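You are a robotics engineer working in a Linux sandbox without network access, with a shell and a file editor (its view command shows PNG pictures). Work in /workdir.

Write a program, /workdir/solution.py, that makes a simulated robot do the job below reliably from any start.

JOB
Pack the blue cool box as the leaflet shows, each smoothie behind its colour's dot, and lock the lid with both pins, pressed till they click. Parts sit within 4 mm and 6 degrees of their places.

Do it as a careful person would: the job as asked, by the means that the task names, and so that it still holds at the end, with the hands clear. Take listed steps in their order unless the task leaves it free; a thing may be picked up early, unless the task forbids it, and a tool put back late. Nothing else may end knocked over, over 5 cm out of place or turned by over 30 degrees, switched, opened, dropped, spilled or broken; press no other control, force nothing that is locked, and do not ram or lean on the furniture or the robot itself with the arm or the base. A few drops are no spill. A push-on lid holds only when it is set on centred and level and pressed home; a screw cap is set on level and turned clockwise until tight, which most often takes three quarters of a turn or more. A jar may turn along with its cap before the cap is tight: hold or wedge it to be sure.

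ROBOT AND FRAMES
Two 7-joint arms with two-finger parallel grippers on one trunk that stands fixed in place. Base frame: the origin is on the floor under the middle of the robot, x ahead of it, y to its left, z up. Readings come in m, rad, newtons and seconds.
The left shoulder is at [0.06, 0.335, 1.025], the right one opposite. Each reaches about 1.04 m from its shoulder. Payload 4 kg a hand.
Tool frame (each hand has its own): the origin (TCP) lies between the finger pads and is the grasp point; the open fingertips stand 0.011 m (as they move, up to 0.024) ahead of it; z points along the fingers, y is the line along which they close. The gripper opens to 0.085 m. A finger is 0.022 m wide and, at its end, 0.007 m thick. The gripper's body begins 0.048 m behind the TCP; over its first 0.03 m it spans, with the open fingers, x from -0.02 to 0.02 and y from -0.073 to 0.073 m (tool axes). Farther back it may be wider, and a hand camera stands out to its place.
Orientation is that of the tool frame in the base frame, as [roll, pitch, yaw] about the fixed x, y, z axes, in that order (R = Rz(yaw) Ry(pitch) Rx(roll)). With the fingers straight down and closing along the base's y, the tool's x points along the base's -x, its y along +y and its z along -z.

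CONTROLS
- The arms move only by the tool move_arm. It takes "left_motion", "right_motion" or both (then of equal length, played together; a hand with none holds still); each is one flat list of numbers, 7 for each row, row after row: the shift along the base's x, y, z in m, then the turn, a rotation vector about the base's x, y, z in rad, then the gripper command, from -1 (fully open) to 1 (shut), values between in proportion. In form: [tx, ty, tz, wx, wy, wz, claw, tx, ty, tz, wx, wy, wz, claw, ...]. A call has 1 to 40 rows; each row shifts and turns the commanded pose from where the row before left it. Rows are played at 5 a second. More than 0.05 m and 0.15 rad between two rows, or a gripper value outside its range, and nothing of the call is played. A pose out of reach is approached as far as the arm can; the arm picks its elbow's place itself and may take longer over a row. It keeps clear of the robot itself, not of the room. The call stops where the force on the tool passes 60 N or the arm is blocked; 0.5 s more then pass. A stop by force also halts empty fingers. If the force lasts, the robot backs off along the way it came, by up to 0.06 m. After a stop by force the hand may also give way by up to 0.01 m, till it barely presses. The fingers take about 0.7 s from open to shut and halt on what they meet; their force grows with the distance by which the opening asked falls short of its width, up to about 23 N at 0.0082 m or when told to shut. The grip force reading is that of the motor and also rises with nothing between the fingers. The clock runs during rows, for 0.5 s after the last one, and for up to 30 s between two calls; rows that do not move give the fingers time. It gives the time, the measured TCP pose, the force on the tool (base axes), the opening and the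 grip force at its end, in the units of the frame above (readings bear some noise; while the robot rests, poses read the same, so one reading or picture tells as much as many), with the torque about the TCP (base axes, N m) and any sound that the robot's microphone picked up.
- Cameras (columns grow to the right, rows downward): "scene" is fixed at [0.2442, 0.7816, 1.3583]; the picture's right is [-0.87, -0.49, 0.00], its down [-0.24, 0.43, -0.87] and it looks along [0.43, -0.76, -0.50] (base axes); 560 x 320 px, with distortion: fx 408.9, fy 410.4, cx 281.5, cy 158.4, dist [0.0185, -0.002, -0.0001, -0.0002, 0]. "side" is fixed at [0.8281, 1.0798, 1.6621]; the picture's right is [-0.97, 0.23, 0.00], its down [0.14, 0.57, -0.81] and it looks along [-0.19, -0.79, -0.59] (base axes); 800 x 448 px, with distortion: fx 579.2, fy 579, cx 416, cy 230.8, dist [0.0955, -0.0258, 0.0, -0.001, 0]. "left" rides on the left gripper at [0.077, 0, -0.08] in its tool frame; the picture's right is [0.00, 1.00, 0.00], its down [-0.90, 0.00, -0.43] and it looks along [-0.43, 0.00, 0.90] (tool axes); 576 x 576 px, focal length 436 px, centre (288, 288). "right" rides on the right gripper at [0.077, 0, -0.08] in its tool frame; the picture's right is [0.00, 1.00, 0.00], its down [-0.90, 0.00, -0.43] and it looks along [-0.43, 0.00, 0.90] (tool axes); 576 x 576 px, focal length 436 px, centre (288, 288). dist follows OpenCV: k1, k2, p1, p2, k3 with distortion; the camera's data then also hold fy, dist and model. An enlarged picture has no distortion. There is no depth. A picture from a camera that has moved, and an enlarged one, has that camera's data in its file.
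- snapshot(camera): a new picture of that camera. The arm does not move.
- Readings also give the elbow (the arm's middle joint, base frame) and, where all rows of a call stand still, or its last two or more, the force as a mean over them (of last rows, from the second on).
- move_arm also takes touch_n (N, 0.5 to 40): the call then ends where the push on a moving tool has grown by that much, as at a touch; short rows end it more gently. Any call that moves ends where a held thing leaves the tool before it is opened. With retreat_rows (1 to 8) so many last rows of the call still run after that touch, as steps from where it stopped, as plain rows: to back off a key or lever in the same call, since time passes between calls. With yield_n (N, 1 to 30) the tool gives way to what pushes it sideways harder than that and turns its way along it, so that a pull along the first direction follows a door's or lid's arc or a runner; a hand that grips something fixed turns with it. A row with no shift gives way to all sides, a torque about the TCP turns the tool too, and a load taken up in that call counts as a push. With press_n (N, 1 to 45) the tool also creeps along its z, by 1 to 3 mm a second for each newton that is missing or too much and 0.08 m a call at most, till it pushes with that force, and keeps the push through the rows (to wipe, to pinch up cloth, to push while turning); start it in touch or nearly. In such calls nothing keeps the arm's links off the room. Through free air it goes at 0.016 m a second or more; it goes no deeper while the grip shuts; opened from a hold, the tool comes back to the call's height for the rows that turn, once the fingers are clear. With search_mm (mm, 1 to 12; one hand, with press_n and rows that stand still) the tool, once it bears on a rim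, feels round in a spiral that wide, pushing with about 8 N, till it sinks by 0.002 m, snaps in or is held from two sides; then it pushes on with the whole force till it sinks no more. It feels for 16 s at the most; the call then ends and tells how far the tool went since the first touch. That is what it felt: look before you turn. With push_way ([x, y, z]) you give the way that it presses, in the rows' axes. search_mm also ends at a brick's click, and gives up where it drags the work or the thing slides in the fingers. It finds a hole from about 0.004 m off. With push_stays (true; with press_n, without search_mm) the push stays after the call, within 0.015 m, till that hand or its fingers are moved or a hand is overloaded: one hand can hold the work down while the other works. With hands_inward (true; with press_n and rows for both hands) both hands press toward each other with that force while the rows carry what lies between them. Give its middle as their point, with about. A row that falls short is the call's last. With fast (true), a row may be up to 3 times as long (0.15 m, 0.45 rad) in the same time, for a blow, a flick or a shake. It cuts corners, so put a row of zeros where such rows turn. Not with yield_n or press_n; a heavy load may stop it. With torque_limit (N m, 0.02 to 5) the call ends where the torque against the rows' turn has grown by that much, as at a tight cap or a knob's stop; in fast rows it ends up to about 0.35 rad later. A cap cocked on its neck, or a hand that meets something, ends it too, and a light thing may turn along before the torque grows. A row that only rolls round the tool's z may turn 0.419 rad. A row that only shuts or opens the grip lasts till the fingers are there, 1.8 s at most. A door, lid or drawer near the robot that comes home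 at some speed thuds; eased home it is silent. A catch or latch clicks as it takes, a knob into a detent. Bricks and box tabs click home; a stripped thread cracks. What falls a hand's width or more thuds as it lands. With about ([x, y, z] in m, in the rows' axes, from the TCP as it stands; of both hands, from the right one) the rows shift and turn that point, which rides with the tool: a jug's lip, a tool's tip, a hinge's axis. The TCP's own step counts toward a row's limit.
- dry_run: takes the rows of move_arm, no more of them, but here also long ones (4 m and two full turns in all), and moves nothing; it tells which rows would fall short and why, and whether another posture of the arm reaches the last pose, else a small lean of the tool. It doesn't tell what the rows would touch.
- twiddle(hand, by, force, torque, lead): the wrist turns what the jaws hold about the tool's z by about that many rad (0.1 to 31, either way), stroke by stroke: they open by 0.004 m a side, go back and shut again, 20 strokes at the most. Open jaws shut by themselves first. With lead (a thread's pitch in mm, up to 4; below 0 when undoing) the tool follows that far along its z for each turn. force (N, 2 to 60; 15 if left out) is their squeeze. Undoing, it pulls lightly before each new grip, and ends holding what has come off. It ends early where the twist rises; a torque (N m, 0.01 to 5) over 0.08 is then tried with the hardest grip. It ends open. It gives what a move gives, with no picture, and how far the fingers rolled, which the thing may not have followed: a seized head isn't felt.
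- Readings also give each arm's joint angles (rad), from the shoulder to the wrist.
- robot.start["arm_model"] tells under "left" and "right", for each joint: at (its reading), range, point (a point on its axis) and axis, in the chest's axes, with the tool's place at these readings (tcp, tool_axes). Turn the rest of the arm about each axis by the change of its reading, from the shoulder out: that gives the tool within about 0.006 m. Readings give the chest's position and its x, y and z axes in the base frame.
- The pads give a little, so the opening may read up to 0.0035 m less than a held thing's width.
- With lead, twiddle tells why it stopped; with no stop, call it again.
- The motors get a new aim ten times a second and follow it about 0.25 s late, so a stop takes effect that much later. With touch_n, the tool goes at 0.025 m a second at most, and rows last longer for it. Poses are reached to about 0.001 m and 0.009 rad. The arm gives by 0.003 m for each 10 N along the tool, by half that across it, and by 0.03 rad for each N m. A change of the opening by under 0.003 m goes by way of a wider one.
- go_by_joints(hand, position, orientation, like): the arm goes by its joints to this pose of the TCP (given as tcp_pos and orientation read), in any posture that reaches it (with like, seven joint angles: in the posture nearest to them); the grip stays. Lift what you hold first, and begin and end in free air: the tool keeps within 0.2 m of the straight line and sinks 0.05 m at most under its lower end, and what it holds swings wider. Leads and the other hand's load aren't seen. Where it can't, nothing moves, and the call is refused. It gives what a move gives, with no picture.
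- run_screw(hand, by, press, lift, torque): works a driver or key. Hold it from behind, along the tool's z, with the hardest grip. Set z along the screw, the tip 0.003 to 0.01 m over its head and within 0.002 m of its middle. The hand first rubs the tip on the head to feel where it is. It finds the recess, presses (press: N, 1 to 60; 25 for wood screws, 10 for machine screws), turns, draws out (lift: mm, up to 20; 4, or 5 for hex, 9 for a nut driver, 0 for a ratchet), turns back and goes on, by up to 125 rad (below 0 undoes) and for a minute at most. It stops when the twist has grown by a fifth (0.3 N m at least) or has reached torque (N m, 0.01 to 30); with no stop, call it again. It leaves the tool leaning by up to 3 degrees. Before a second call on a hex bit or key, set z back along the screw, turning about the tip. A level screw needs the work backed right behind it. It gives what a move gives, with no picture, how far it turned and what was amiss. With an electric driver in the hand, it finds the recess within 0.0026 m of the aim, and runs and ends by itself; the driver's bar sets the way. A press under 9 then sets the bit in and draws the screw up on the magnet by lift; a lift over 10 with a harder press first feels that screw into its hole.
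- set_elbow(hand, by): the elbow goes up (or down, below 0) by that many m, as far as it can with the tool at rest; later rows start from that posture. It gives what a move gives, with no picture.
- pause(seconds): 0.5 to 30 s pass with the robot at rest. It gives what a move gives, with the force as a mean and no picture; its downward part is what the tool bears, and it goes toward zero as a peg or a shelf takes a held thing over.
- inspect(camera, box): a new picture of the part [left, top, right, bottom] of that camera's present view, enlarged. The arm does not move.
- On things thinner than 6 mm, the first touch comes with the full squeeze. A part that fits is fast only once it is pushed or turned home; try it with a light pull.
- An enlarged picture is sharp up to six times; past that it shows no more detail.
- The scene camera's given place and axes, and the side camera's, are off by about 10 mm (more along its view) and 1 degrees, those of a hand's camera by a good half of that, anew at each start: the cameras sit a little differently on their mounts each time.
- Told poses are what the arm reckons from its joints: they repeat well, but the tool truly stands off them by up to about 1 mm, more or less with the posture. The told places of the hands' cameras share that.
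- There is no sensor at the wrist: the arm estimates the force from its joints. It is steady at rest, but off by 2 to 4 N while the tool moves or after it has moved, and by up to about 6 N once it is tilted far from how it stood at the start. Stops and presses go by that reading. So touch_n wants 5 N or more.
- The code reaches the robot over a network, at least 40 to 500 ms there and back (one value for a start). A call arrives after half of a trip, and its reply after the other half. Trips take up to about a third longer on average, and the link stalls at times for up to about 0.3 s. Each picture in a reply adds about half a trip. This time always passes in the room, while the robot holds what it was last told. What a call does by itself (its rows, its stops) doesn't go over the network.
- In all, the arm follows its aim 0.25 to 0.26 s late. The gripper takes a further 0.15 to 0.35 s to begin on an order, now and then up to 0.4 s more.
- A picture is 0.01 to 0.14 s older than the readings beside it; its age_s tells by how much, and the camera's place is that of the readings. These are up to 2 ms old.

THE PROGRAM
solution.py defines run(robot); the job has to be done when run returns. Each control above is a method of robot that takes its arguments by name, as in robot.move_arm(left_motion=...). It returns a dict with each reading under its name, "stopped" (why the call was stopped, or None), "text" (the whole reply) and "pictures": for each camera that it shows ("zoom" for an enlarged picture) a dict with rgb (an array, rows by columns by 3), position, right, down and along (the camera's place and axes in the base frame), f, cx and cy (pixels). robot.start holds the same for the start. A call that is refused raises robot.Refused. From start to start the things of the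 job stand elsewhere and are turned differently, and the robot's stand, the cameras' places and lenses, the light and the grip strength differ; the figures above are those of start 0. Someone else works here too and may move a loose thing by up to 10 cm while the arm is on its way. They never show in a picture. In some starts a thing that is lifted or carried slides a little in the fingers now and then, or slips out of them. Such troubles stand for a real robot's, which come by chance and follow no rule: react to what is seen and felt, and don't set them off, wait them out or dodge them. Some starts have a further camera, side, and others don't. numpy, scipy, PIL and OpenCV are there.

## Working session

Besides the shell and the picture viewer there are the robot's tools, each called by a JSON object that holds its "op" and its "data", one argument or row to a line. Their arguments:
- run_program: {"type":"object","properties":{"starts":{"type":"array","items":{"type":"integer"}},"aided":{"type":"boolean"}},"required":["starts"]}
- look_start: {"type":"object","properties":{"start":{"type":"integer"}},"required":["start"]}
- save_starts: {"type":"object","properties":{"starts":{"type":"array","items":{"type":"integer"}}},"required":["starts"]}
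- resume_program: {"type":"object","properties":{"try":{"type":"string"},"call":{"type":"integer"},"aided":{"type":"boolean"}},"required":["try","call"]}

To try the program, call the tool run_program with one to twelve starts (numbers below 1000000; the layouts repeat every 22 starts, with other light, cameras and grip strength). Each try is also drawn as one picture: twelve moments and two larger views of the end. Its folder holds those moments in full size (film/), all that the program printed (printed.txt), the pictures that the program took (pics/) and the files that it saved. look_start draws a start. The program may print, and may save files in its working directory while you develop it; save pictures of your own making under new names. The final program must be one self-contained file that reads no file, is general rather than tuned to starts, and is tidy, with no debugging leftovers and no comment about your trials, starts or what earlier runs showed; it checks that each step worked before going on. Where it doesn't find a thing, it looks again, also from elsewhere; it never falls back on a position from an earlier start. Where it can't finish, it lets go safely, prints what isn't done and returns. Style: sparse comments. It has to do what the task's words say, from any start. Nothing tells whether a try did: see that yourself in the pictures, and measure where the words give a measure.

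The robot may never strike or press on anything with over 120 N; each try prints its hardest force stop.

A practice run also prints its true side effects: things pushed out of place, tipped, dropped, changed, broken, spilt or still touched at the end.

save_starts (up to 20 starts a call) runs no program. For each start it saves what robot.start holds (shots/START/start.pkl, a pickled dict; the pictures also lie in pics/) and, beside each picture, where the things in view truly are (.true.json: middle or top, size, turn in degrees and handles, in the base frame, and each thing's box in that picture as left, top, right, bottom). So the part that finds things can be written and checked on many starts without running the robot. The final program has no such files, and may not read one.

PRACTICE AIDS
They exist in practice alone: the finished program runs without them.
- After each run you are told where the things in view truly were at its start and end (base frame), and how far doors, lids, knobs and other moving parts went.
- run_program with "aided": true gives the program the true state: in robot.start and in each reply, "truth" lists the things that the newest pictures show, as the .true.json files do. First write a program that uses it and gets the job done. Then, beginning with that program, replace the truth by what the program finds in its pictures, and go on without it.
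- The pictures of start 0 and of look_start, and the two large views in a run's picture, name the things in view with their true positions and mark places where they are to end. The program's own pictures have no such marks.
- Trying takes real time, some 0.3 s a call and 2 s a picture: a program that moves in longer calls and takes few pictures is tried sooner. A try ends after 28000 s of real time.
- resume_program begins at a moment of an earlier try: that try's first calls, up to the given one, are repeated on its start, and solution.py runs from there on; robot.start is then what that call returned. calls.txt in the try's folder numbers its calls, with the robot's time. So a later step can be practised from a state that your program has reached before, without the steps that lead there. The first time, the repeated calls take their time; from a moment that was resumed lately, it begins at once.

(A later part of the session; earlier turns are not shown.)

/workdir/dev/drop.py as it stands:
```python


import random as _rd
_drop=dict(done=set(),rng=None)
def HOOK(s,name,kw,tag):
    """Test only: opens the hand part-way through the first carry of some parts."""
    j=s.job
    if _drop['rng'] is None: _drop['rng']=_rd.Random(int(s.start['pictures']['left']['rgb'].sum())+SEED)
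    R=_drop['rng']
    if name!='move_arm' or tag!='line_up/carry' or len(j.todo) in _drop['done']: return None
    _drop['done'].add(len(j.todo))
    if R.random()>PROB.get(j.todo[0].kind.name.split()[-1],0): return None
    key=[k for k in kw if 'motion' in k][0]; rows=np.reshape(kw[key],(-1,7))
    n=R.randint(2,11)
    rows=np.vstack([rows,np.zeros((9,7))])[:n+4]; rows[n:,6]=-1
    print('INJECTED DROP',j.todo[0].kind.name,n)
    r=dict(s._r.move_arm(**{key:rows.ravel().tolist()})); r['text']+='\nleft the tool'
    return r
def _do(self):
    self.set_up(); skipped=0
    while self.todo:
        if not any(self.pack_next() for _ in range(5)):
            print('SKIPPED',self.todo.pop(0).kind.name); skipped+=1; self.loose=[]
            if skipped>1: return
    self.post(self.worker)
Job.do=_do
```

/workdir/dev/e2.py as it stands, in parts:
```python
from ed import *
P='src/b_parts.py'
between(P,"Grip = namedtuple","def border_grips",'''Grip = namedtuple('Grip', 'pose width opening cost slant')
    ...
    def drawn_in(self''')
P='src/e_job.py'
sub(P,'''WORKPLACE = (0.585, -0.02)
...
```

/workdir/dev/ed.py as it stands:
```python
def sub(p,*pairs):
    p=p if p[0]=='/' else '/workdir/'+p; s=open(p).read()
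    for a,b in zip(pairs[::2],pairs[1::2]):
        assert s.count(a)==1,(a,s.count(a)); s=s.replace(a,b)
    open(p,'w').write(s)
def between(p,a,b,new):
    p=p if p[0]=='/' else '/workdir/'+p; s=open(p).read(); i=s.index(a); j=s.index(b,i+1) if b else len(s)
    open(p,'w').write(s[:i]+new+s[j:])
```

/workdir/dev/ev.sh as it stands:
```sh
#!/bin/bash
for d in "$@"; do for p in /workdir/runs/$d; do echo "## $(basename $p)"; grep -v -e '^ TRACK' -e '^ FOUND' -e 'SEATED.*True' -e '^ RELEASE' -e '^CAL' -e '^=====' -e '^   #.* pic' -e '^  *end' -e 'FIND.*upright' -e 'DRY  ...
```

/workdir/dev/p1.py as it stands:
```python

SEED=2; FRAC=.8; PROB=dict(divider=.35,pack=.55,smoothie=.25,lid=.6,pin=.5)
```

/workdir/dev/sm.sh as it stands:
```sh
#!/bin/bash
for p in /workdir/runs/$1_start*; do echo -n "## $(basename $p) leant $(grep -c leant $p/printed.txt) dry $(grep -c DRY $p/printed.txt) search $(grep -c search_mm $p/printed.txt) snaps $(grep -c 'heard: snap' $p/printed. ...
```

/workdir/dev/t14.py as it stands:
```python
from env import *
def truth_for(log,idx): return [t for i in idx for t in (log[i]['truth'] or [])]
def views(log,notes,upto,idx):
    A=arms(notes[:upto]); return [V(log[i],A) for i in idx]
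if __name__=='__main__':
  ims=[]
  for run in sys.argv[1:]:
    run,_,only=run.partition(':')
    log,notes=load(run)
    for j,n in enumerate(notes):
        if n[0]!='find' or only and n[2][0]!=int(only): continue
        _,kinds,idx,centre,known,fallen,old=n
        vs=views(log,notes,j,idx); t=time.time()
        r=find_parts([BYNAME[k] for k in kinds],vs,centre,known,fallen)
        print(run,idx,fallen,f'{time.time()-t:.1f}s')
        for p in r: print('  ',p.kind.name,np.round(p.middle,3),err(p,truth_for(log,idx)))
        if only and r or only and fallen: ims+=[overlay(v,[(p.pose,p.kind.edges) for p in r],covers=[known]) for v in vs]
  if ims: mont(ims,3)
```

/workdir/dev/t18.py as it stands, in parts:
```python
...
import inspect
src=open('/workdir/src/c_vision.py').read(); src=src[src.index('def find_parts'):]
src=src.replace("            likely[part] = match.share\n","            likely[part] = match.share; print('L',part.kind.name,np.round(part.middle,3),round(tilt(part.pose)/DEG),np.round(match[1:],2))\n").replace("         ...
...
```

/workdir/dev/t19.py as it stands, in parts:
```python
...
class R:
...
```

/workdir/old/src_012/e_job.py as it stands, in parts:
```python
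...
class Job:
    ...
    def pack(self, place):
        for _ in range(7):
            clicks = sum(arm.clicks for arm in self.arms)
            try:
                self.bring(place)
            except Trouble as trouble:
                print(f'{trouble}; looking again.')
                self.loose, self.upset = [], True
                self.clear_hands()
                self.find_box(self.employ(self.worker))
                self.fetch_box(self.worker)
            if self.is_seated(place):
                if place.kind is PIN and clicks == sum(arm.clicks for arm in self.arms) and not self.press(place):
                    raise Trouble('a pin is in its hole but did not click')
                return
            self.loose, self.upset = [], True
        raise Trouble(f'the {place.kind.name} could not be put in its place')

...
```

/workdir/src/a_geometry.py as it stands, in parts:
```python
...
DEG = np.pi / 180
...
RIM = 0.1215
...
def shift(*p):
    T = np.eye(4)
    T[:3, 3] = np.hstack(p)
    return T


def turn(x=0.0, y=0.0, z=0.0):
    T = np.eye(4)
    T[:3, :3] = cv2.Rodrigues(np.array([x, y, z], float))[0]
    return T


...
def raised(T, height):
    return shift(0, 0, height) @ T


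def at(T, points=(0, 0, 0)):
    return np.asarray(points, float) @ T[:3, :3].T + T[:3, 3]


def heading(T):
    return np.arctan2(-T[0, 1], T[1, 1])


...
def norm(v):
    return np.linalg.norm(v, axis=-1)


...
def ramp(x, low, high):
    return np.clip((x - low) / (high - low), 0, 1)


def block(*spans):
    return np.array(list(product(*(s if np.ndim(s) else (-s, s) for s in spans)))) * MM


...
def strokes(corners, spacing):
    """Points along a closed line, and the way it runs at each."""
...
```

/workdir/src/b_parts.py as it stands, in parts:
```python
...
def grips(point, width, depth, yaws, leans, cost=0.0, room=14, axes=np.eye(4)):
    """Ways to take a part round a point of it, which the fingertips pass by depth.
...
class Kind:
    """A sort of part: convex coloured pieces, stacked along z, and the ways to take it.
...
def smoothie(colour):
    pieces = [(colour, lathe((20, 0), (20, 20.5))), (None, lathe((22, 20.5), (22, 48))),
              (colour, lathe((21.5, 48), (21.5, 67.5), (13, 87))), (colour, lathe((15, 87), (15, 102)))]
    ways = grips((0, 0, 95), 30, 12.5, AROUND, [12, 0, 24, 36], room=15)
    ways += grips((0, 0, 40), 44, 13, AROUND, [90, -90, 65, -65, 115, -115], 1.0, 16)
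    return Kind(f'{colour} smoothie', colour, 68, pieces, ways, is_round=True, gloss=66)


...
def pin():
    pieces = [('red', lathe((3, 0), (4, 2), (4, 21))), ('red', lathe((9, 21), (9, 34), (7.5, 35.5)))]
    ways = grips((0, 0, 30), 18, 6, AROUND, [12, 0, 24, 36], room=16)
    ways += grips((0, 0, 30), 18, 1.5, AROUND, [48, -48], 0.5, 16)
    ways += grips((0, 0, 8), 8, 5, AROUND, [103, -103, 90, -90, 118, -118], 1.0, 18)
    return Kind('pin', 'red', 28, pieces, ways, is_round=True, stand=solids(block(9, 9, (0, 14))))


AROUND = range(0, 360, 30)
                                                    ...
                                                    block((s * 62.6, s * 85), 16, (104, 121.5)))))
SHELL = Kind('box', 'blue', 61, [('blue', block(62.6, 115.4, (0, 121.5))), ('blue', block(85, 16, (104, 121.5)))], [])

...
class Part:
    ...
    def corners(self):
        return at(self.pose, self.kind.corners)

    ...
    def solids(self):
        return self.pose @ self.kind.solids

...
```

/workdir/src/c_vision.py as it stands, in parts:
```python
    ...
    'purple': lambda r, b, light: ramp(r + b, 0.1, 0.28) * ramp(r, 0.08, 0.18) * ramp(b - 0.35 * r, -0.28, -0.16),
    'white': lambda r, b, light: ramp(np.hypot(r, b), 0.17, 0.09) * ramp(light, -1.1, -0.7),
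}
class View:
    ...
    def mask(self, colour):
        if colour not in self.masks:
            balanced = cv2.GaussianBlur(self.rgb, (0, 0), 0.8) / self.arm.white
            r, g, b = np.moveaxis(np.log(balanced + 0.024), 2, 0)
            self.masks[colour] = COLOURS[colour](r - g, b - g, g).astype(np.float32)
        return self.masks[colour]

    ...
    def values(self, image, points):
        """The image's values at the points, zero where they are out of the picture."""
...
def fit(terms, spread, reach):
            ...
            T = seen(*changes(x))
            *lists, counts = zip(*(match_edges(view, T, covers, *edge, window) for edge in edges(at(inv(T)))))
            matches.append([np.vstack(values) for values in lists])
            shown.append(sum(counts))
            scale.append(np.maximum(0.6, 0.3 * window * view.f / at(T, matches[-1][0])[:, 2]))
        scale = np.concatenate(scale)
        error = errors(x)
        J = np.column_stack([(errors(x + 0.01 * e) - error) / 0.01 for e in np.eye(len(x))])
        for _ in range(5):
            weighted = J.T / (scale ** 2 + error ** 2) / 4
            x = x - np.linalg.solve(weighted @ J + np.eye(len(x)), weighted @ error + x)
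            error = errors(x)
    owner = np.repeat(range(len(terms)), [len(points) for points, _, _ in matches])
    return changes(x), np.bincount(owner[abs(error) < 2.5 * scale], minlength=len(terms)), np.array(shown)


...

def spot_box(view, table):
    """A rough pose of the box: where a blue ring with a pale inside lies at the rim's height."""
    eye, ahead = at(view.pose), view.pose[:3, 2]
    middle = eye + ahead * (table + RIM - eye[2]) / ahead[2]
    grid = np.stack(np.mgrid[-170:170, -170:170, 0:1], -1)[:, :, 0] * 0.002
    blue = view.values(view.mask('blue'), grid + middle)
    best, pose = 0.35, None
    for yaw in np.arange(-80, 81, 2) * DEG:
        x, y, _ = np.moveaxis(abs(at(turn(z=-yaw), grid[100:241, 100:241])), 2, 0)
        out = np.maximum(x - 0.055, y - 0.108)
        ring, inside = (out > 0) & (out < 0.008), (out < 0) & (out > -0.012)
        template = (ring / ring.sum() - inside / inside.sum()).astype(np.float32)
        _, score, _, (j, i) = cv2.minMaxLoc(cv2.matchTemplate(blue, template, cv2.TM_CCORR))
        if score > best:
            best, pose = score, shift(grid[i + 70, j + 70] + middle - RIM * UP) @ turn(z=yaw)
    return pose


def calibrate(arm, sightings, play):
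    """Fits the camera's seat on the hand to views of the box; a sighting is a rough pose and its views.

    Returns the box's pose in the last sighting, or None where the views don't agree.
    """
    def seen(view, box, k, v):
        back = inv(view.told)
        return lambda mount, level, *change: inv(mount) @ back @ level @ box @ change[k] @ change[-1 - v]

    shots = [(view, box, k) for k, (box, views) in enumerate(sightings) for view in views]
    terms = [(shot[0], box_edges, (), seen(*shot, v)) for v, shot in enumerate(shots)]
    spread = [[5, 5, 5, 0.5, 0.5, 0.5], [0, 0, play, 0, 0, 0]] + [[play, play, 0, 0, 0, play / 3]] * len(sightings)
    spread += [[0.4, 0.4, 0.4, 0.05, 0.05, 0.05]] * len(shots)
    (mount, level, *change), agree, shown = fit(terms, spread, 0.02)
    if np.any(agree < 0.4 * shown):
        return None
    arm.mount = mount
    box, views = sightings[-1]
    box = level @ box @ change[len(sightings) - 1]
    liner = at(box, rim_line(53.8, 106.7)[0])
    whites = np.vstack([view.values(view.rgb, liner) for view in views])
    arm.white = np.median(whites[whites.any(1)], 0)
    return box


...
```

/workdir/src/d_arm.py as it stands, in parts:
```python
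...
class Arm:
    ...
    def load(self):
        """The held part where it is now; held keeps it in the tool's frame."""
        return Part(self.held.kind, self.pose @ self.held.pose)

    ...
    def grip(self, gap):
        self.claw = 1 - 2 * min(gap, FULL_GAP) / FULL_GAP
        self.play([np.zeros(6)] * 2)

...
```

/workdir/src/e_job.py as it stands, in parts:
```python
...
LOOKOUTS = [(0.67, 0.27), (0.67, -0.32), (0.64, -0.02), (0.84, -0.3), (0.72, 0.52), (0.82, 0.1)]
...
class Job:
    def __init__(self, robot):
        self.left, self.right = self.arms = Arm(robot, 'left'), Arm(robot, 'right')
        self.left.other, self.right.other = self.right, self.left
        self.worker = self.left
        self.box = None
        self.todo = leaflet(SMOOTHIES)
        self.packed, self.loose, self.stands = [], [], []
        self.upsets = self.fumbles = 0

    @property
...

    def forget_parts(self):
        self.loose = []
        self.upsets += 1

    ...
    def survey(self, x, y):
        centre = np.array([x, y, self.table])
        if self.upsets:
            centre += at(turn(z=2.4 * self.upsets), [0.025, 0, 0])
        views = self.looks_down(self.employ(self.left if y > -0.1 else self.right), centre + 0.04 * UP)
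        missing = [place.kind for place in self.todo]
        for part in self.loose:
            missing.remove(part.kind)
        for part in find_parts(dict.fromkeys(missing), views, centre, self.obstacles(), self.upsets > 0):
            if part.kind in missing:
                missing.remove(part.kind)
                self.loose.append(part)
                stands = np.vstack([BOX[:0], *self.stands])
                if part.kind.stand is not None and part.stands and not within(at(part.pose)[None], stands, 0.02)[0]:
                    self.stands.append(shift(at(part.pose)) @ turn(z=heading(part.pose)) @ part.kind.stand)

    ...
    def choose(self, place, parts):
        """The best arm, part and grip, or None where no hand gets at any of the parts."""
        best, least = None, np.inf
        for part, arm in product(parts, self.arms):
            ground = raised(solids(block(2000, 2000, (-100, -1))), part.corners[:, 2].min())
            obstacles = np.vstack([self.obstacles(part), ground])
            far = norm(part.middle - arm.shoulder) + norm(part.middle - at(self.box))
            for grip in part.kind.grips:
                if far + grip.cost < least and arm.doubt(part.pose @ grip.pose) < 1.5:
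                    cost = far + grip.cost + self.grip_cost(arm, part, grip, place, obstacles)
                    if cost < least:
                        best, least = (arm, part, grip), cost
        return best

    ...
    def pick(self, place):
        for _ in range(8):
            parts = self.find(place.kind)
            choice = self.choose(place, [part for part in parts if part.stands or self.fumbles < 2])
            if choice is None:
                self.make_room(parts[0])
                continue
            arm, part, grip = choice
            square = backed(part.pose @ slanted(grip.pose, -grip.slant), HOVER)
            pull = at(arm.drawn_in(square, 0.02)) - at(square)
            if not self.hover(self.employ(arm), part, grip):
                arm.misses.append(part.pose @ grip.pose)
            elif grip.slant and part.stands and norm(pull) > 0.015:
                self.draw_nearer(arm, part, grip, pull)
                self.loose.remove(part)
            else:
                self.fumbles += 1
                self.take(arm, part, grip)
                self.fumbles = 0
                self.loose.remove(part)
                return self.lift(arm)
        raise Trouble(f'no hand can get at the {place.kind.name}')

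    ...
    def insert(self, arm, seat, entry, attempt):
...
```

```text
                                                                                                                                                                                                                                                                                                                                                                                                                                                                                                                                                                                                                                                                                                                                                                                                                                                                                                                                                                                                                                                                                                                                                                                                                                                                                                                                                                                                                                                                                                                                                                                                                                                                                                                                                                                                                                                                                                                                                                                                                                                                                                                                                                                                                                                                                                                                                                                                                      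                                                                                                                                                                          end

start 39: the program ran to its end; ended at 934 s after 524 calls; force stops 0; side effects: none; picture: runs/015_start39/film.png
truly, at the start (base frame, m): blue cool box middle [0.746, -0.008, 0.801], turned -89.0 degrees; short divider middle [0.599, 0.356, 0.785], turned -91.0 degrees; short divider middle [0.596, 0.221, 0.785], turned -91.0 degrees; long divider middle [0.553, 0.29, 0.785], turned -91.0 degrees; ice pack middle [0.65, 0.355, 0.799], turned -1.0 degrees; ice pack middle [0.647, 0.219, 0.799], turned -1.0 degrees; green smoothie bottle middle [0.584, -0.243, 0.799], turned -88.0 degrees; green smoothie bottle middle [0.669, -0.24, 0.799], turned -88.0 degrees; yellow smoothie bottle middle [0.586, -0.328, 0.799], turned -88.0 degrees; yellow smoothie bottle middle [0.671, -0.325, 0.799], turned -88.0 degrees; purple smoothie bottle middle [0.589, -0.413, 0.799], turned -88.0 degrees; purple smoothie bottle middle [0.674, -0.41, 0.799], turned -88.0 degrees; cool box lid middle [0.781, 0.284, 0.772], turned -91.0 degrees; locking pin middle [0.77, -0.266, 0.766], turned -88.0 degrees; locking pin middle [0.772, -0.336, 0.766], turned -88.0 degrees; yellow packing board middle [0.699, 0.286, 0.751], turned -91.0 degrees
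truly, at the end (base frame, m): blue cool box middle [0.587, -0.018, 0.801], turned -90.0 degrees; short divider middle [0.587, 0.007, 0.79], turned -180.0 degrees; short divider middle [0.587, -0.045, 0.79], turned 0.0 degrees; long divider middle [0.587, -0.02, 0.791], turned -89.0 degrees; ice pack middle [0.587, 0.075, 0.804], turned -90.0 degrees; ice pack middle [0.588, -0.113, 0.804], turned -90.0 degrees; green smoothie bottle middle [0.561, 0.035, 0.804], turned -89.0 degrees; green smoothie bottle middle [0.614, 0.036, 0.804], turned -48.0 degrees; yellow smoothie bottle middle [0.56, -0.017, 0.804], turned -89.0 degrees; yellow smoothie bottle middle [0.612, -0.017, 0.804], turned -88.0 degrees; purple smoothie bottle middle [0.562, -0.069, 0.804], turned -88.0 degrees; purple smoothie bottle middle [0.614, -0.071, 0.804], turned -89.0 degrees; cool box lid middle [0.587, -0.019, 0.881], turned -90.0 degrees; locking pin middle [0.513, -0.018, 0.867], turned -88.0 degrees; locking pin middle [0.661, -0.018, 0.867], turned -88.0 degrees
                                                                                                                                                                                                                                                                                                                                                                                                                                                                                                                                                                                                                                                                                                                                                                                                                                                                                                                                                                                                                                                                                                                                                                                                                                                                                                                                                                                      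                                                                                                                                                                                                                                                                                                                                                                                                                                                                                                                                                                                                                                                                                                                                                                                                                                                                                                                                                                                                                                                                                                                                                                                                          end
```

```bash
cd /workdir; cp -r src old/src_015; dev/sm.sh 015; cut -c1-260 /tmp/replay013.txt; grep -h -E "^JUMP" runs/015_*/printed.txt | head; dev/ev.sh '015_*' | grep -v -E "^(The cool|DID draw)" | cut -c1-170 | head -50
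```

```text
## 015_start28 leant 0 dry 1 search 0 snaps 2: The cool box is packed and both pins have clicked.|
## 015_start29 leant 0 dry 1 search 0 snaps 2: DID draw_nearer|The cool box is packed and both pins have clicked.|
## 015_start30 leant 0 dry 1 search 0 snaps 2: lid is not where it was|The cool box is packed and both pins have clicked.|
## 015_start31 leant 0 dry 1 search 0 snaps 2: DID draw_nearer|The cool box is packed and both pins have clicked.|
## 015_start32 leant 0 dry 0 search 0 snaps 2: DID draw_nearer|The cool box is packed and both pins have clicked.|
## 015_start33 leant 0 dry 2 search 0 snaps 2: DID draw_nearer|The cool box is packed and both pins have clicked.|
## 015_start34 leant 0 dry 0 search 0 snaps 2: DID draw_nearer|The cool box is packed and both pins have clicked.|
## 015_start35 leant 0 dry 2 search 0 snaps 2: DID draw_nearer|The cool box is packed and both pins have clicked.|
## 015_start36 leant 0 dry 2 search 0 snaps 2: DID draw_nearer|The cool box is packed and both pins have clicked.|
## 015_start37 leant 0 dry 1 search 0 snaps 2: The cool box is packed and both pins have clicked.|
## 015_start38 leant 0 dry 0 search 0 snaps 2: long slipped|DID draw_nearer|The cool box is packed and both pins have clicked.|
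## 015_start39 leant 0 dry 1 search 0 snaps 2: 2 green slipped|DID draw_nearer|The cool box is packed and both pins have clicked.|
26 surveys 0 with remarks
JUMP [-1.7  0.5  0.2] [ 0.1  1.1 -0. ]
JUMP [-2.2 -0.3 -1.3] [-0.2  0.2 -0.5]
JUMP [ 0.5  0.3 -1.1] [0.1 0.5 0. ]
JUMP [-8.5 -0.1  1.9] [-0.   0.3  0. ]
## 015_start28
 #80 l insert t 148.9 [0.5893, -0.0459, 0.8313] F [0.7, 1.2, 1.8] gap 0.0029 {'touch_n': 6} ["stopped in row 24 TOUCH
 #130 l insert t 228.6 [0.5862, -0.0261, 0.8311] F [0.8, 1.1, 0.1] gap 0.0029 {'touch_n': 6} ["stopped in row 24 TOUCH
 #154 l insert t 266.2 [0.5863, -0.1083, 0.867] F [-0.5, 0.3, 1.4] gap 0.016 {'touch_n': 6} ["stopped in row 24 TOUCH
 #178 l insert t 305.0 [0.5868, 0.0696, 0.8664] F [-0.2, 1.1, 0.4] gap 0.016 {'touch_n': 6} ["stopped in row 24 TOUCH
 #213 r insert t 364.6 [0.5613, 0.0347, 0.8603] F [-0.8, -0.3, -0.6] gap 0.03 {'touch_n': 6} ["stopped in row 24 TOUCH
 #237 r insert t 402.1 [0.6097, 0.0329, 0.8582] F [-1.0, 0.0, 0.6] gap 0.0296 {'touch_n': 6} ["stopped in row 23 TOUCH
 #261 r insert t 441.8 [0.5611, -0.0189, 0.8584] F [-1.6, 1.2, 1.1] gap 0.0296 {'touch_n': 6} ["stopped in row 24 TOUCH
 #285 r insert t 480.5 [0.6129, -0.0192, 0.8575] F [-0.5, -0.6, 0.3] gap 0.0296 {'touch_n': 6} ["stopped in row 24 TOUCH
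 #309 r insert t 521.1 [0.5606, -0.0719, 0.8581] F [0.6, 0.5, -0.3] gap 0.0296 {'touch_n': 6} ["stopped in row 24 TOUCH
 #333 r insert t 560.1 [0.6132, -0.0718, 0.8583] F [1.1, -1.0, 0.6] gap 0.0296 {'touch_n': 6} ["stopped in row 23 TOUCH
 #387 r insert t 648.0 [0.51, -0.0196, 0.9018] F [0.4, 0.6, -1.6] gap 0.0181 {'touch_n': 6} ["stopped in row 6 TOUCH
 #418 r insert t 696.0 [0.6562, -0.0201, 0.9031] F [1.2, 2.3, 0.2] gap 0.0181 {'touch_n': 6} ["stopped in row 6 TOUCH
## 015_start29
 #80 l insert t 140.8 [0.5922, -0.046, 0.8306] F [-0.7, 1.3, 0.9] gap 0.0029 {'touch_n': 6} ["stopped in row 23 TOUCH
 #105 l insert t 176.2 [0.5869, 0.0059, 0.8309] F [-0.6, -0.2, 1.3] gap 0.0029 {'touch_n': 6} ["stopped in row 24 TOUCH
 #130 l insert t 213.9 [0.5874, -0.0202, 0.8314] F [0.1, -0.8, 1.1] gap 0.0029 {'touch_n': 6} ["stopped in row 24 TOUCH
 #154 l insert t 246.7 [0.5879, -0.1081, 0.869] F [-0.2, -0.1, -0.3] gap 0.0158 {'touch_n': 6} ["stopped in row 24 TOUCH
 #213 r insert t 333.6 [0.5589, 0.0332, 0.8584] F [-2.5, -0.2, -0.6] gap 0.0299 {'touch_n': 6} ["stopped in row 24 TOUCH
 #237 r insert t 368.2 [0.6136, 0.0337, 0.8595] F [-1.1, -0.7, 0.1] gap 0.0299 {'touch_n': 6} ["stopped in row 24 TOUCH
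 #261 r insert t 403.2 [0.5621, -0.0194, 0.8587] F [-1.6, -0.7, 1.7] gap 0.0295 {'touch_n': 6} ["stopped in row 24 TOUCH
JUMP [-1.7 0.5 0.2] [ 0.1 1.1 -0. ]
 #285 r insert t 437.4 [0.6144, -0.0192, 0.8584] F [-0.6, 0.5, 0.6] gap 0.0295 {'touch_n': 6} ["stopped in row 24 TOUCH
 #309 r insert t 473.3 [0.561, -0.0731, 0.8585] F [0.8, 0.6, 0.2] gap 0.0295 {'touch_n': 6} ["stopped in row 24 TOUCH
 #333 r insert t 508.5 [0.6153, -0.0729, 0.8579] F [0.8, -0.1, 0.8] gap 0.0295 {'touch_n': 6} ["stopped in row 24 TOUCH
 #406 r insert t 621.1 [0.5092, -0.0214, 0.9018] F [0.0, 3.3, -0.8] gap 0.018 {'touch_n': 6} ["stopped in row 6 TOUCH
 #437 r insert t 663.2 [0.6557, -0.0195, 0.9018] F [0.5, 0.8, 0.4] gap 0.018 {'touch_n': 6} ["stopped in row 6 TOUCH
## 015_start30
 #79 l insert t 144.3 [0.588, -0.0442, 0.8298] F [-0.3, -0.8, 0.8] gap 0.0027 {'touch_n': 6} ["stopped in row 23 TOUCH
 #104 l insert t 184.5 [0.5863, 0.0088, 0.8298] F [0.0, -2.9, 0.1] gap 0.0027 {'touch_n': 6} ["stopped in row 24 TOUCH
 #212 r insert t 362.4 [0.5584, 0.0365, 0.8587] F [0.2, 0.3, -0.7] gap 0.03 {'touch_n': 6} ["stopped in row 24 TOUCH
 #236 r insert t 401.1 [0.6105, 0.0339, 0.8579] F [0.0, -0.8, 0.0] gap 0.0295 {'touch_n': 6} ["stopped in row 23 TOUCH
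 #260 r insert t 440.4 [0.5613, -0.0168, 0.8586] F [-0.4, 0.0, 1.0] gap 0.03 {'touch_n': 6} ["stopped in row 23 TOUCH
 #284 r insert t 478.2 [0.6122, -0.017, 0.8579] F [-0.9, -0.7, 0.9] gap 0.03 {'touch_n': 6} ["stopped in row 23 TOUCH
 #308 r insert t 519.0 [0.56, -0.0706, 0.8588] F [0.6, 1.4, -0.5] gap 0.03 {'touch_n': 6} ["stopped in row 24 TOUCH
 #332 r insert t 558.4 [0.6136, -0.0702, 0.8582] F [-1.0, -0.8, 0.0] gap 0.03 {'touch_n': 6} ["stopped in row 24 TOUCH
the lid is not where it was; looking again.
SEATED lid False
FIND [92, 93, 94] fallen 8.2s
 #383 l insert t 647.2 [0.5868, -0.0187, 0.9123] F [0.8, -2.0, -2.0] gap 0.014 {'touch_n': 6} ["stopped in row 2 TOUCH
FIND [101, 102, 103] fallen 3.9s
 #418 r insert t 704.9 [0.5081, -0.0183, 0.9013] F [1.6, 0.7, -1.6] gap 0.018 {'touch_n': 6} ["stopped in row 6 TOUCH
 #449 r insert t 753.7 [0.6543, -0.0178, 0.9019] F [0.9, -0.4, -0.1] gap 0.018 {'touch_n': 6} ["stopped in row 6 TOUCH
## 015_start31
 #79 l insert t 157.5 [0.5883, -0.0461, 0.8314] F [0.1, 0.5, 0.7] gap 0.0029 {'touch_n': 6} ["stopped in row 23 TOUCH
 #177 l insert t 328.4 [0.5866, 0.0686, 0.869] F [-1.4, 1.0, 0.4] gap 0.0161 {'touch_n': 6} ["stopped in row 23 TOUCH
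 #212 r insert t 392.5 [0.5614, 0.0347, 0.8592] F [-0.6, -0.6, 1.6] gap 0.0296 {'touch_n': 6} ["stopped in row 24 TOUCH
 #236 r insert t 434.5 [0.6112, 0.033, 0.8596] F [-2.2, -0.6, 1.4] gap 0.0296 {'touch_n': 6} ["stopped in row 24 TOUCH
 #261 r insert t 479.4 [0.5627, -0.0183, 0.858] F [-0.6, 0.1, -0.6] gap 0.0296 {'touch_n': 6} ["stopped in row 23 TOUCH
 #285 r insert t 521.1 [0.6134, -0.0188, 0.8593] F [0.0, -0.9, -0.4] gap 0.0296 {'touch_n': 6} ["stopped in row 24 TOUCH
```

```bash
cd /workdir && for f in runs/0{0,1}*/printed.txt; do grep -q INJECTED $f && continue; grep -B1 -H "slipped" $f | grep -E "#[0-9]+ [lr] " | sed -E 's/runs.//; s/.printed.txt//; s/\] \[-?[0-9.]+, -?[0-9.]+, -?[0-9.]+\] F \[[^]]*\]/]/; s/  */ /g' | cut -c1-190; done; for s in 38 39; do grep -E "FOUND|slipped" runs/015_start$s/printed.txt | grep -v -E "tilt [0-7]\.[0-9] "; done
```

```text
010_start15- #534 r insert/carry t 818.9 [0.6569, -0.3937, 0.9841] gap 0.0 ['hardest press of base, trunk or arm so far: 64 N', 'stops so far: 2', 'stopped in row 7 (right hand): the held th
011_start1- #156 l insert/carry t 263.7 [0.6238, 0.1386, 0.9914] gap 0.0 ['heard: thud', 'stopped in row 14 (left hand): the held thing left the tool; the commanded pose is now the measured 
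011_start3- #146 l insert/carry t 205.1 [0.6412, 0.1823, 0.9915] gap 0.0 ['stopped in row 8 (left hand): the held thing left the tool; the commanded pose is now the measured one']
011_start3- #353 r insert/carry t 522.1 [0.5837, -0.292, 0.9837] gap 0.0 ['stopped in row 7 (right hand): the held thing left the tool; the commanded pose is now the measured one']
011_start5- #182 l insert/carry t 272.1 [0.6649, 0.3306, 0.9917] gap 0.0 ['stopped in row 7 (left hand): the held thing left the tool; the commanded pose is now the measured one']
011_start8- #74 l insert/carry t 122.9 [0.5956, 0.2114, 0.9597] gap 0.0 ['stopped in row 8 (left hand): the held thing left the tool; the commanded pose is now the measured one']
011_start8- #715 l insert/carry t 1286.3 [0.7321, 0.2745, 0.9286] gap 0.0 ['stopped in row 8 (left hand): the held thing left the tool; the commanded pose is now the measured one']
013_start9- #299 r line_up/carry t 467.8 [0.5999, -0.3826, 0.9822] gap 0.0 ['stopped in row 8 (right hand): the held thing left the tool; the commanded pose is now the measured one']
013_start9- #327 r line_up/carry t 519.8 [0.6751, -0.3819, 0.9812] gap 0.0 ['stopped in row 8 (right hand): the held thing left the tool; the commanded pose is now the measured one']
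013_start9- #390 r line_up/carry t 637.9 [0.5878, -0.3141, 0.9799] gap 0.0 ['stopped in row 8 (right hand): the held thing left the tool; the commanded pose is now the measured one']
015_start38- #121 l line_up/carry t 194.8 [0.5926, 0.0993, 0.957] gap 0.0 ['heard: thud', 'stopped in row 11 (left hand): the held thing left the tool; the commanded pose is now the measured
015_start39- #232 r line_up/carry t 395.3 [0.6649, -0.2238, 0.9835] gap 0.0 ['stopped in row 7 (right hand): the held thing left the tool; the commanded pose is now the measured one']
015_start39- #260 r line_up/carry t 462.6 [0.6666, -0.2258, 0.9837] gap 0.0 ['stopped in row 7 (right hand): the held thing left the tool; the commanded pose is now the measured one']
the long divider slipped out of the left hand; looking again.
the green smoothie slipped out of the right hand; looking again.
the green smoothie slipped out of the right hand; looking again.
```

```bash
cd /workdir && for f in runs/014*/printed.txt; do grep -B3 -H "slipped" $f | awk '/INJECTED/{inj=1} /#[0-9]+ [lr] /{l=$0} /slipped/{if(!inj)print l; inj=0}' | sed -E 's/runs.//; s/.printed.txt//; s/\] \[-?[0-9.]+, -?[0-9.]+, -?[0-9.]+\] F \[[^]]*\]/]/; s/  */ /g' | cut -c1-190; done
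```

```text
014_start12- #209 r hand_over/carry t 397.9 [0.547, 0.1114, 0.7714] gap 0.0384 ['stopped in row 3 (right hand): the held thing left the tool; the commanded pose is now the measured one']
014_start19- #544 r line_up/carry t 986.5 [0.5625, -0.0348, 0.9816] gap 0.0 ['heard: thud', 'stopped in row 17 (right hand): the held thing left the tool; the commanded pose is now the measu
014_start24- #123 l lift t 212.8 [0.5867, 0.2747, 0.8623] gap 0.0 ['stopped in row 6 (left hand): the held thing left the tool; the commanded pose is now the measured one']
014_start25- #1297 r line_up/carry t 2441.9 [0.6415, -0.0262, 0.9389] gap 0.0 ['heard: thud, thud, thud', 'stopped in row 25 (right hand): the held thing left the tool; the commanded pose is
014_start26- #230 r clear_hands t 388.7 [0.5887, 0.1186, 0.9616] gap 0.0853 
```

```bash
cd /workdir && grep -h "DRY" runs/01[345]*/printed.txt | sed -E 's/#[0-9]+ //; s/rows? [0-9, and to]+//g; s/[0-9]+\.[0-9]+/N/g; s/\(1 is at the shoulder\)//; s/  */ /g' | cut -c1-170 | sort | uniq -c | sort -rn | head -20; grep -h -B6 "DRY hover" runs/014*/printed.txt | grep "^=====" | sed -E 's/\|.*grip/grip/; s/  */ /g' | cut -c1-170
```

```text
     12  DRY set_up/study_box right hand would fall short: (: joint 6, 7 at its end ; short by N m and N rad; another posture of the arm reaches the last pose)
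     10  DRY set_up/first_sighting left hand would fall short: (: joint 6, 7 at its end ; short by N m and N rad; another posture of the arm reaches the last pose)
      4  DRY hover right hand would fall short: (: the arm would meet the other arm; short by N m and N rad; another posture of the arm reaches the last pose)
      1  DRY make_room/drag left hand would fall short: (: joint 4 at its end ; short by N m and N rad; no clear posture reaches the last pose from here)
      1  DRY hover left hand would fall short: (: the arm would meet the other arm; short by N m and N rad; another posture of the arm reaches the last pose)
===== right long divider [0.61 0.14 0.751] tilt 108.3 yaw -95.0 grip [ -7. -78. 5.] [0.45 0.77 0.45] [ 0.003 0.025 2.539 27. ]
===== right long divider [0.61 0.14 0.751] tilt 108.3 yaw -95.0 grip [ -7. -78. 5.] [0.45 0.77 0.45] [ 0.003 0.025 2.539 -27. ]
===== right long divider [0.61 0.14 0.751] tilt 108.3 yaw -95.0 grip [ -7. -78. 5.] [0.45 0.77 0.45] [ 0.003 0.025 2.539 27. ]
===== right long divider [0.61 0.14 0.751] tilt 108.3 yaw -95.0 grip [ -7. -78. 5.] [0.45 0.77 0.45] [ 0.003 0.025 2.539 -27. ]
===== left pin [ 0.705 -0.223 0.757] tilt 90.6 yaw -162.0 grip [-17. -3. 45.] [ 0.73 0.16 -0.66] [0.018 0.037 0.938 9. ]
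```

```bash
cd /workdir/dev && cat env.py | head -50; python3 - <<'E'
from t14 import *
for run in ['013_start6','014_start19','014_start22','014_start25','013_start9','013_start14','013_start13','013_start17','013_start20','014_start23']:
    log,notes=load(run); done=set(); s=run[4:]
    for j,n in enumerate(notes):
        if n[0]!='find': continue
        idx=n[2]; cam=log[idx[0]]['cam']
        if cam in done: continue
        done.add(cam); vs=views(log,notes,j,idx)
        t=[t for t in truth_for(log,idx) if t['name']==('yellow' if cam=='left' else 'cream')+' packing board'][0]
        B=shift(*t['centre'][:2],.748)@turn(z=t['yaw']*DEG)
        for name,m in(('in',-6),('out',12)):
            P=at(B,strokes(block(140+m,170+m,[0])[[0,1,3,2]],.004)[0])
            c=np.vstack([v.values(v.rgb,P) for v in vs]); c=c[c.any(1)]
            r,g,b=np.log(c/vs[0].arm.white+.024).T
            s+=f' |{cam[0]}{name} '+' '.join('%.2f'%np.median(x) for x in(r-g,b-g,g))
    print(s)
E
```

```text
import sys,glob,pickle,time; sys.path.insert(0,'/workdir/dev')
from u import *
for f in sorted(glob.glob('/workdir/src/*.py')): exec(compile(open(f).read(),f,'exec'))
np.set_printoptions(suppress=True,linewidth=200)
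class FakeArm:
    def __init__(s,name): s.name=name; s.mount=np.eye(4); s.white=np.array([190,170,148],np.float32)
def arms(notes):
    A={n:FakeArm(n) for n in('left','right')}
    for n in notes:
        if n[0]=='cal': A[n[1]].mount=n[2]; A[n[1]].box=n[3]
        if n[0]=='white': A[n[1]].white=n[2]
    return A
def tcp(l,n=None):
    n=n or l['cam']; T=shift(l['read'][n+'_tcp_pos']); T[:3,:3]=Rotation.from_euler('xyz',l['read'][n+'_orientation']).as_matrix(); return T
def V(l,A): return View(pic(l),A[l['cam']],np.vstack([tcp(l,n)@hand(min(.085,max(0,l['read'][n+'_finger_gap']))) for n in A]))
def rect(v,o,u,w,ur,wr,sc=5,grid=10):
    U,V=np.meshgrid(np.arange(ur[0],ur[1],1/sc),np.arange(wr[1],wr[0],-1/sc))
    P=np.array(o)+(U[...,None]*u+V[...,None]*w)/1000
    uv=v.project(P).astype(np.float32)
    im=cv2.remap((255*(v.rgb[...,::-1]/255.)**.7).astype(np.uint8),uv[...,0],uv[...,1],cv2.INTER_CUBIC)
    for a in range(-200,200,grid):
        c=int(round((a-ur[0])*sc)); r=int(round((wr[1]-a)*sc))
        cv2.putText(im,str(a),(c-8,12),0,.35,(0,255,255)); cv2.putText(im,str(a),(0,r+3),0,.35,(0,255,255))
        for b in range(-200,200,grid): cv2.circle(im,(c,int(round((wr[1]-b)*sc))),1,(255,0,0),-1)
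    return im
def overlay(v,items,sc=1,covers=(),txt=''):
    im=cv2.resize((255*(v.rgb[...,::-1]/255)**.8).astype(np.uint8),None,fx=sc,fy=sc,interpolation=cv2.INTER_CUBIC)
    def dots(uv,c):
        for p in uv[v.shows(uv)]: cv2.circle(im,tuple(np.round(((p+.5)*sc-.5)*16).astype(int).tolist()),18,c,-1,cv2.LINE_AA,4)
    for T,edges in items:
        seen=inv(v.pose)@T
        for col,P,W in edges(at(inv(seen))):
            ok=~hidden(at(v.pose),at(T,P),np.vstack([v.hands,*covers]))
            dots(v.pixels(at(seen,P[ok])),(255,0,255)); m=match_edges(v,seen,covers,col,P,W,.0012); dots(v.pixels(at(seen,m[0])),(0,255,0))
    cv2.putText(im,txt,(4,20),0,.7,(0,255,255),2)
    return im
KINDS={'short divider':SHORT,'long divider':LONG,'ice pack':ICE,'cool box lid':LID,'locking pin':PIN,**{k.name+' bottle':k for k in SMOOTHIES}}
BYNAME={k.name:k for k in KINDS.values()}
def tframe(t):
    a=t['yaw']+(0 if t['name']=='ice pack' else 90)
    if 'bottle' in t['name'] or 'pin' in t['name']: a=0
    T=shift(t['centre'][:2],t['foot_top_z'][0])@turn(z=a*DEG)
    if 'divider' in t['name'] and 2<=t['tilt']<=8: T=T@shift(0,0,.0375)@turn(y=-t['tilt']*DEG)@shift(0,0,-.0375)
    return T
def centre_of(p): return at(p.pose,(p.kind.corners.min(0)+p.kind.corners.max(0))/2-(.002*UP if p.kind is LID else 0))
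def err(p,truth):
    c=[t for t in truth if KINDS.get(t['name']) is p.kind]
    if not c: return 'no truth'
    t=min(c,key=lambda t:norm(t['centre']-centre_of(p)))
    return f"err {np.round((centre_of(p)-t['centre'])*1000,1)} tilt {tilt(p.pose)/DEG:.1f}/{t['tilt']}"+('' if p.kind.is_round else f" dyaw {((heading(p.pose)-heading(tframe(t)))/DEG+90)%180-90:.1f}")
start6 |lin 0.10 -0.46 -0.37 |lout 0.16 -0.26 -0.48 |rin 0.07 -0.10 -0.16 |rout 0.16 -0.25 -0.43
start19 |lin 0.10 -0.47 -0.37 |lout 0.16 -0.26 -0.52 |rin 0.05 -0.12 -0.11 |rout 0.15 -0.25 -0.40
start22 |lin 0.09 -0.44 -0.37 |lout 0.15 -0.25 -0.50 |rin 0.05 -0.12 -0.14 |rout 0.16 -0.25 -0.47
start25 |lin 0.09 -0.47 -0.36 |lout 0.15 -0.27 -0.49 |rin 0.05 -0.12 -0.19 |rout 0.15 -0.24 -0.48
start9 |lin 0.11 -0.46 -0.33 |lout 0.17 -0.26 -0.47 |rin 0.06 -0.11 -0.12 |rout 0.16 -0.26 -0.39
start14 |lin 0.09 -0.47 -0.36 |lout 0.16 -0.26 -0.49 |rin 0.06 -0.12 -0.21 |rout 0.17 -0.27 -0.51
start13 |lin 0.10 -0.46 -0.39 |lout 0.15 -0.25 -0.52 |rin 0.05 -0.12 -0.16 |rout 0.14 -0.24 -0.45
start17 |lin 0.10 -0.46 -0.41 |lout 0.15 -0.24 -0.55 |rin 0.05 -0.14 -0.12 |rout 0.15 -0.26 -0.42
start20 |lin 0.10 -0.47 -0.29 |lout 0.15 -0.26 -0.42 |rin 0.05 -0.13 -0.18 |rout 0.16 -0.25 -0.47
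start23 |lin 0.11 -0.45 -0.36 |lout 0.16 -0.24 -0.47 |rin 0.06 -0.11 -0.16 |rout 0.14 -0.26 -0.45
```

```bash
cd /workdir && python3 - <<'E'
import sys; sys.path.insert(0,'dev')
from ed import *
J='src/e_job.py'; V='src/c_vision.py'; P='src/b_parts.py'
sub(V,"""    'white': lambda""","""    'wood': lambda r, b, light: ramp(abs(b + 0.27), 0.12, 0.06),
    'white': lambda""")
between(V,"def spot_box(view, table):","def calibrate(",'''def spot_rectangle(view, colour, half, height):
    """The rough pose of a level rectangle at that height which has the colour all round it, or None."""
    eye, ahead = at(view.pose), view.pose[:3, 2]
    middle = eye + ahead * (height - eye[2]) / ahead[2]
    size = int(norm(half) / 0.002) + 110
    grid = np.stack(np.mgrid[-size:size + 1, -size:size + 1, 0:1], -1)[:, :, 0] * 0.002
    member = view.values(view.mask(colour), grid + middle)
    best, pose = 0.35, None
    for yaw in np.arange(-80, 81, 2) * DEG:
        out = (abs(at(turn(z=-yaw), grid[100:-100, 100:-100])[..., :2]) - half).max(2)
        ring, inside = (out > 0) & (out < 0.008), (out < 0) & (out > -0.012)
        template = (ring / ring.sum() - inside / inside.sum()).astype(np.float32)
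        _, score, _, (j, i) = cv2.minMaxLoc(cv2.matchTemplate(member, template, cv2.TM_CCORR))
        if score > best:
            best, pose = score, shift(grid[size - 100 + i, size - 100 + j] + middle) @ turn(z=yaw)
    return pose


def spot_box(view, table):
    rim = spot_rectangle(view, 'blue', (0.055, 0.108), table + RIM)
    return None if rim is None else raised(rim, -RIM)


''')
sub(P,"""    return Kind(f'{colour} smoothie'""","""    ways += grips((0, 0, 8), 40, 10, AROUND, [180, 160], 1.5, 15)
    return Kind(f'{colour} smoothie'""",
"SHELL = Kind(","BOARD = solids(block(170, 140, (-8, 0)))\nSHELL = Kind(")
E
cd dev; cat > t20.py <<'E'
from t14 import *
for run in ['013_start6','014_start19','014_start22','014_start25','013_start9','014_start12']:
    log,notes=load(run); done=set(); s=run[4:]
    for j,n in enumerate(notes):
        if n[0]!='find': continue
        idx=n[2]; key=min(LOOKOUTS,key=lambda p:norm(p-n[3][:2]))
        if key in done: continue
        done.add(key); vs=views(log,notes,j,idx); s+=f' | {key}'
        T=[t for l in log[:idx[-1]+1] for t in l['truth'] or [] if 'board' in t['name']]
        for v in vs:
            t0=time.time(); B=spot_rectangle(v,'wood',(.17,.14),n[3][2]+.008); dt=time.time()-t0
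            if B is None: s+=' -'; continue
            t=min(T,key=lambda t:norm(t['centre']-at(B)))
            s+=' %.0f/%.0f'%(norm((t['centre']-at(B))[:2])*1000,heading(B)/DEG-t['yaw']-90)
    print(s,round(dt,1))
E
OMP_NUM_THREADS=1 python3 t20.py
```

```text
start6 | (0.67, 0.27) 2/1 1/1 1/1 | (0.67, -0.32) 1/1 2/-1 1/-1 0.6
start19 | (0.67, 0.27) 1/-1 2/-1 3/-1 | (0.67, -0.32) 1/0 1/0 3/-2 0.6
start22 | (0.67, 0.27) 4/-1 4/-1 2/-1 | (0.67, -0.32) 1/0 1/0 1/0 0.6
start25 | (0.67, 0.27) 1/-1 1/-1 3/-1 | (0.67, -0.32) 1/1 1/1 1/1 | (0.64, -0.02) - - - | (0.84, -0.3) 1/1 1/1 2/1 | (0.82, 0.1) - 2/-1 7/1 | (0.72, 0.52) - - - 0.6
start9 | (0.67, 0.27) 0/-1 1/-1 2/-1 | (0.67, -0.32) 1/1 2/1 2/1 0.6
start12 | (0.67, 0.27) 2/-1 4/-1 1/1 | (0.64, -0.02) - - - 0.6
```

```bash
cd /workdir && python3 - <<'E'
import sys; sys.path.insert(0,'dev')
from ed import *
J='src/e_job.py'; V='src/c_vision.py'; P='src/b_parts.py'
sub(J,"""        self.packed, self.loose, self.stands = [], [], []
""","""        self.packed, self.loose, self.stands = [], [], []
        self.boards = {}
""",
"""    def forget_parts(self):""",'''    def ground(self, part):
        """What the part lies on, and the boards where they stand higher than that."""
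        foot = part.corners[:, 2].min()
        boards = self.boards.values() if foot < self.table + 0.0045 else ()
        return np.vstack([raised(solids(block(2000, 2000, (-100, -1))), foot), *boards])

    def forget_parts(self):''',
"""        missing = [place.kind for place in self.todo]
""","""        board = spot_rectangle(views[0], 'wood', (0.17, 0.14), self.table + 0.008) if views else None
        if board is not None:
            self.boards['left' if board[1, 3] > 0 else 'right'] = board @ BOARD
        missing = [place.kind for place in self.todo]
""",
"""            ground = raised(solids(block(2000, 2000, (-100, -1))), part.corners[:, 2].min())
            obstacles = np.vstack([self.obstacles(part), ground])
""","""            obstacles = np.vstack([self.obstacles(part), self.ground(part)])
""",
"""                arm.misses.append(part.pose @ grip.pose)
""","""                arm.misses += [part.pose @ grip.pose] * 2
""")
sub(P,"""    return Kind('pin'""","""    ways += grips((0, 0, 33), 18, 2, AROUND, [90, -90], 1.8, 16)
    return Kind('pin'""")
sub('dev/drop.py',"    n=R.randint(2,11)\n","    n=max(2,int(len(rows)*R.uniform(*FRAC)))\n","for _ in range(5)","for _ in range(7)")
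open('dev/p1.py','w').write("\nSEED=3; FRAC=(.5,.95); PROB=dict(divider=.3,pack=.5,smoothie=.25,lid=.5,pin=.4)\n")
E
cd dev; OMP_NUM_THREADS=1 timeout 500 python3 t19.py 12 0 2 3 5 11 12; cd ..; dev/mk.sh dev/p1.py dev/drop.py
```

```text
short divider 0.4s
    6 l75 r3
    2 slide_box l75 r3 slide_box
    2 r75 l3
    1 l3
    1 slide_box drag l75 r3 slide_box
long divider 0.3s
    11 l75 r3
    1 l3
ice pack 0.9s
    6 l16 r20 l16
    3 slide_box l16 r20 l16 slide_box
    1 l16
    1 l16s9 r20 l16
    1 slide_box drag drag drag drag drag drag drag FAIL no hand can get at the ice pack
purple smoothie 1.4s
    4 r44 l30
    2 slide_box r44 l30 slide_box
    2 slide_box drag r44 l30 slide_box
    2 l30s-18 r44 l30
    1 r30
    1 r30s-27 l44 r30
lid 0.0s
    8 l14
    1 draw_nearer draw_nearer FAIL list.remove(x): x not in list
    1 l14s-9
    1 l14s9
    1 l14s-27
pin 1.2s
    5 r8 l18
    3 r18
    1 r18s9
    1 r8s9 l18
    1 r18s-9
    1 r8s-9 l18
```

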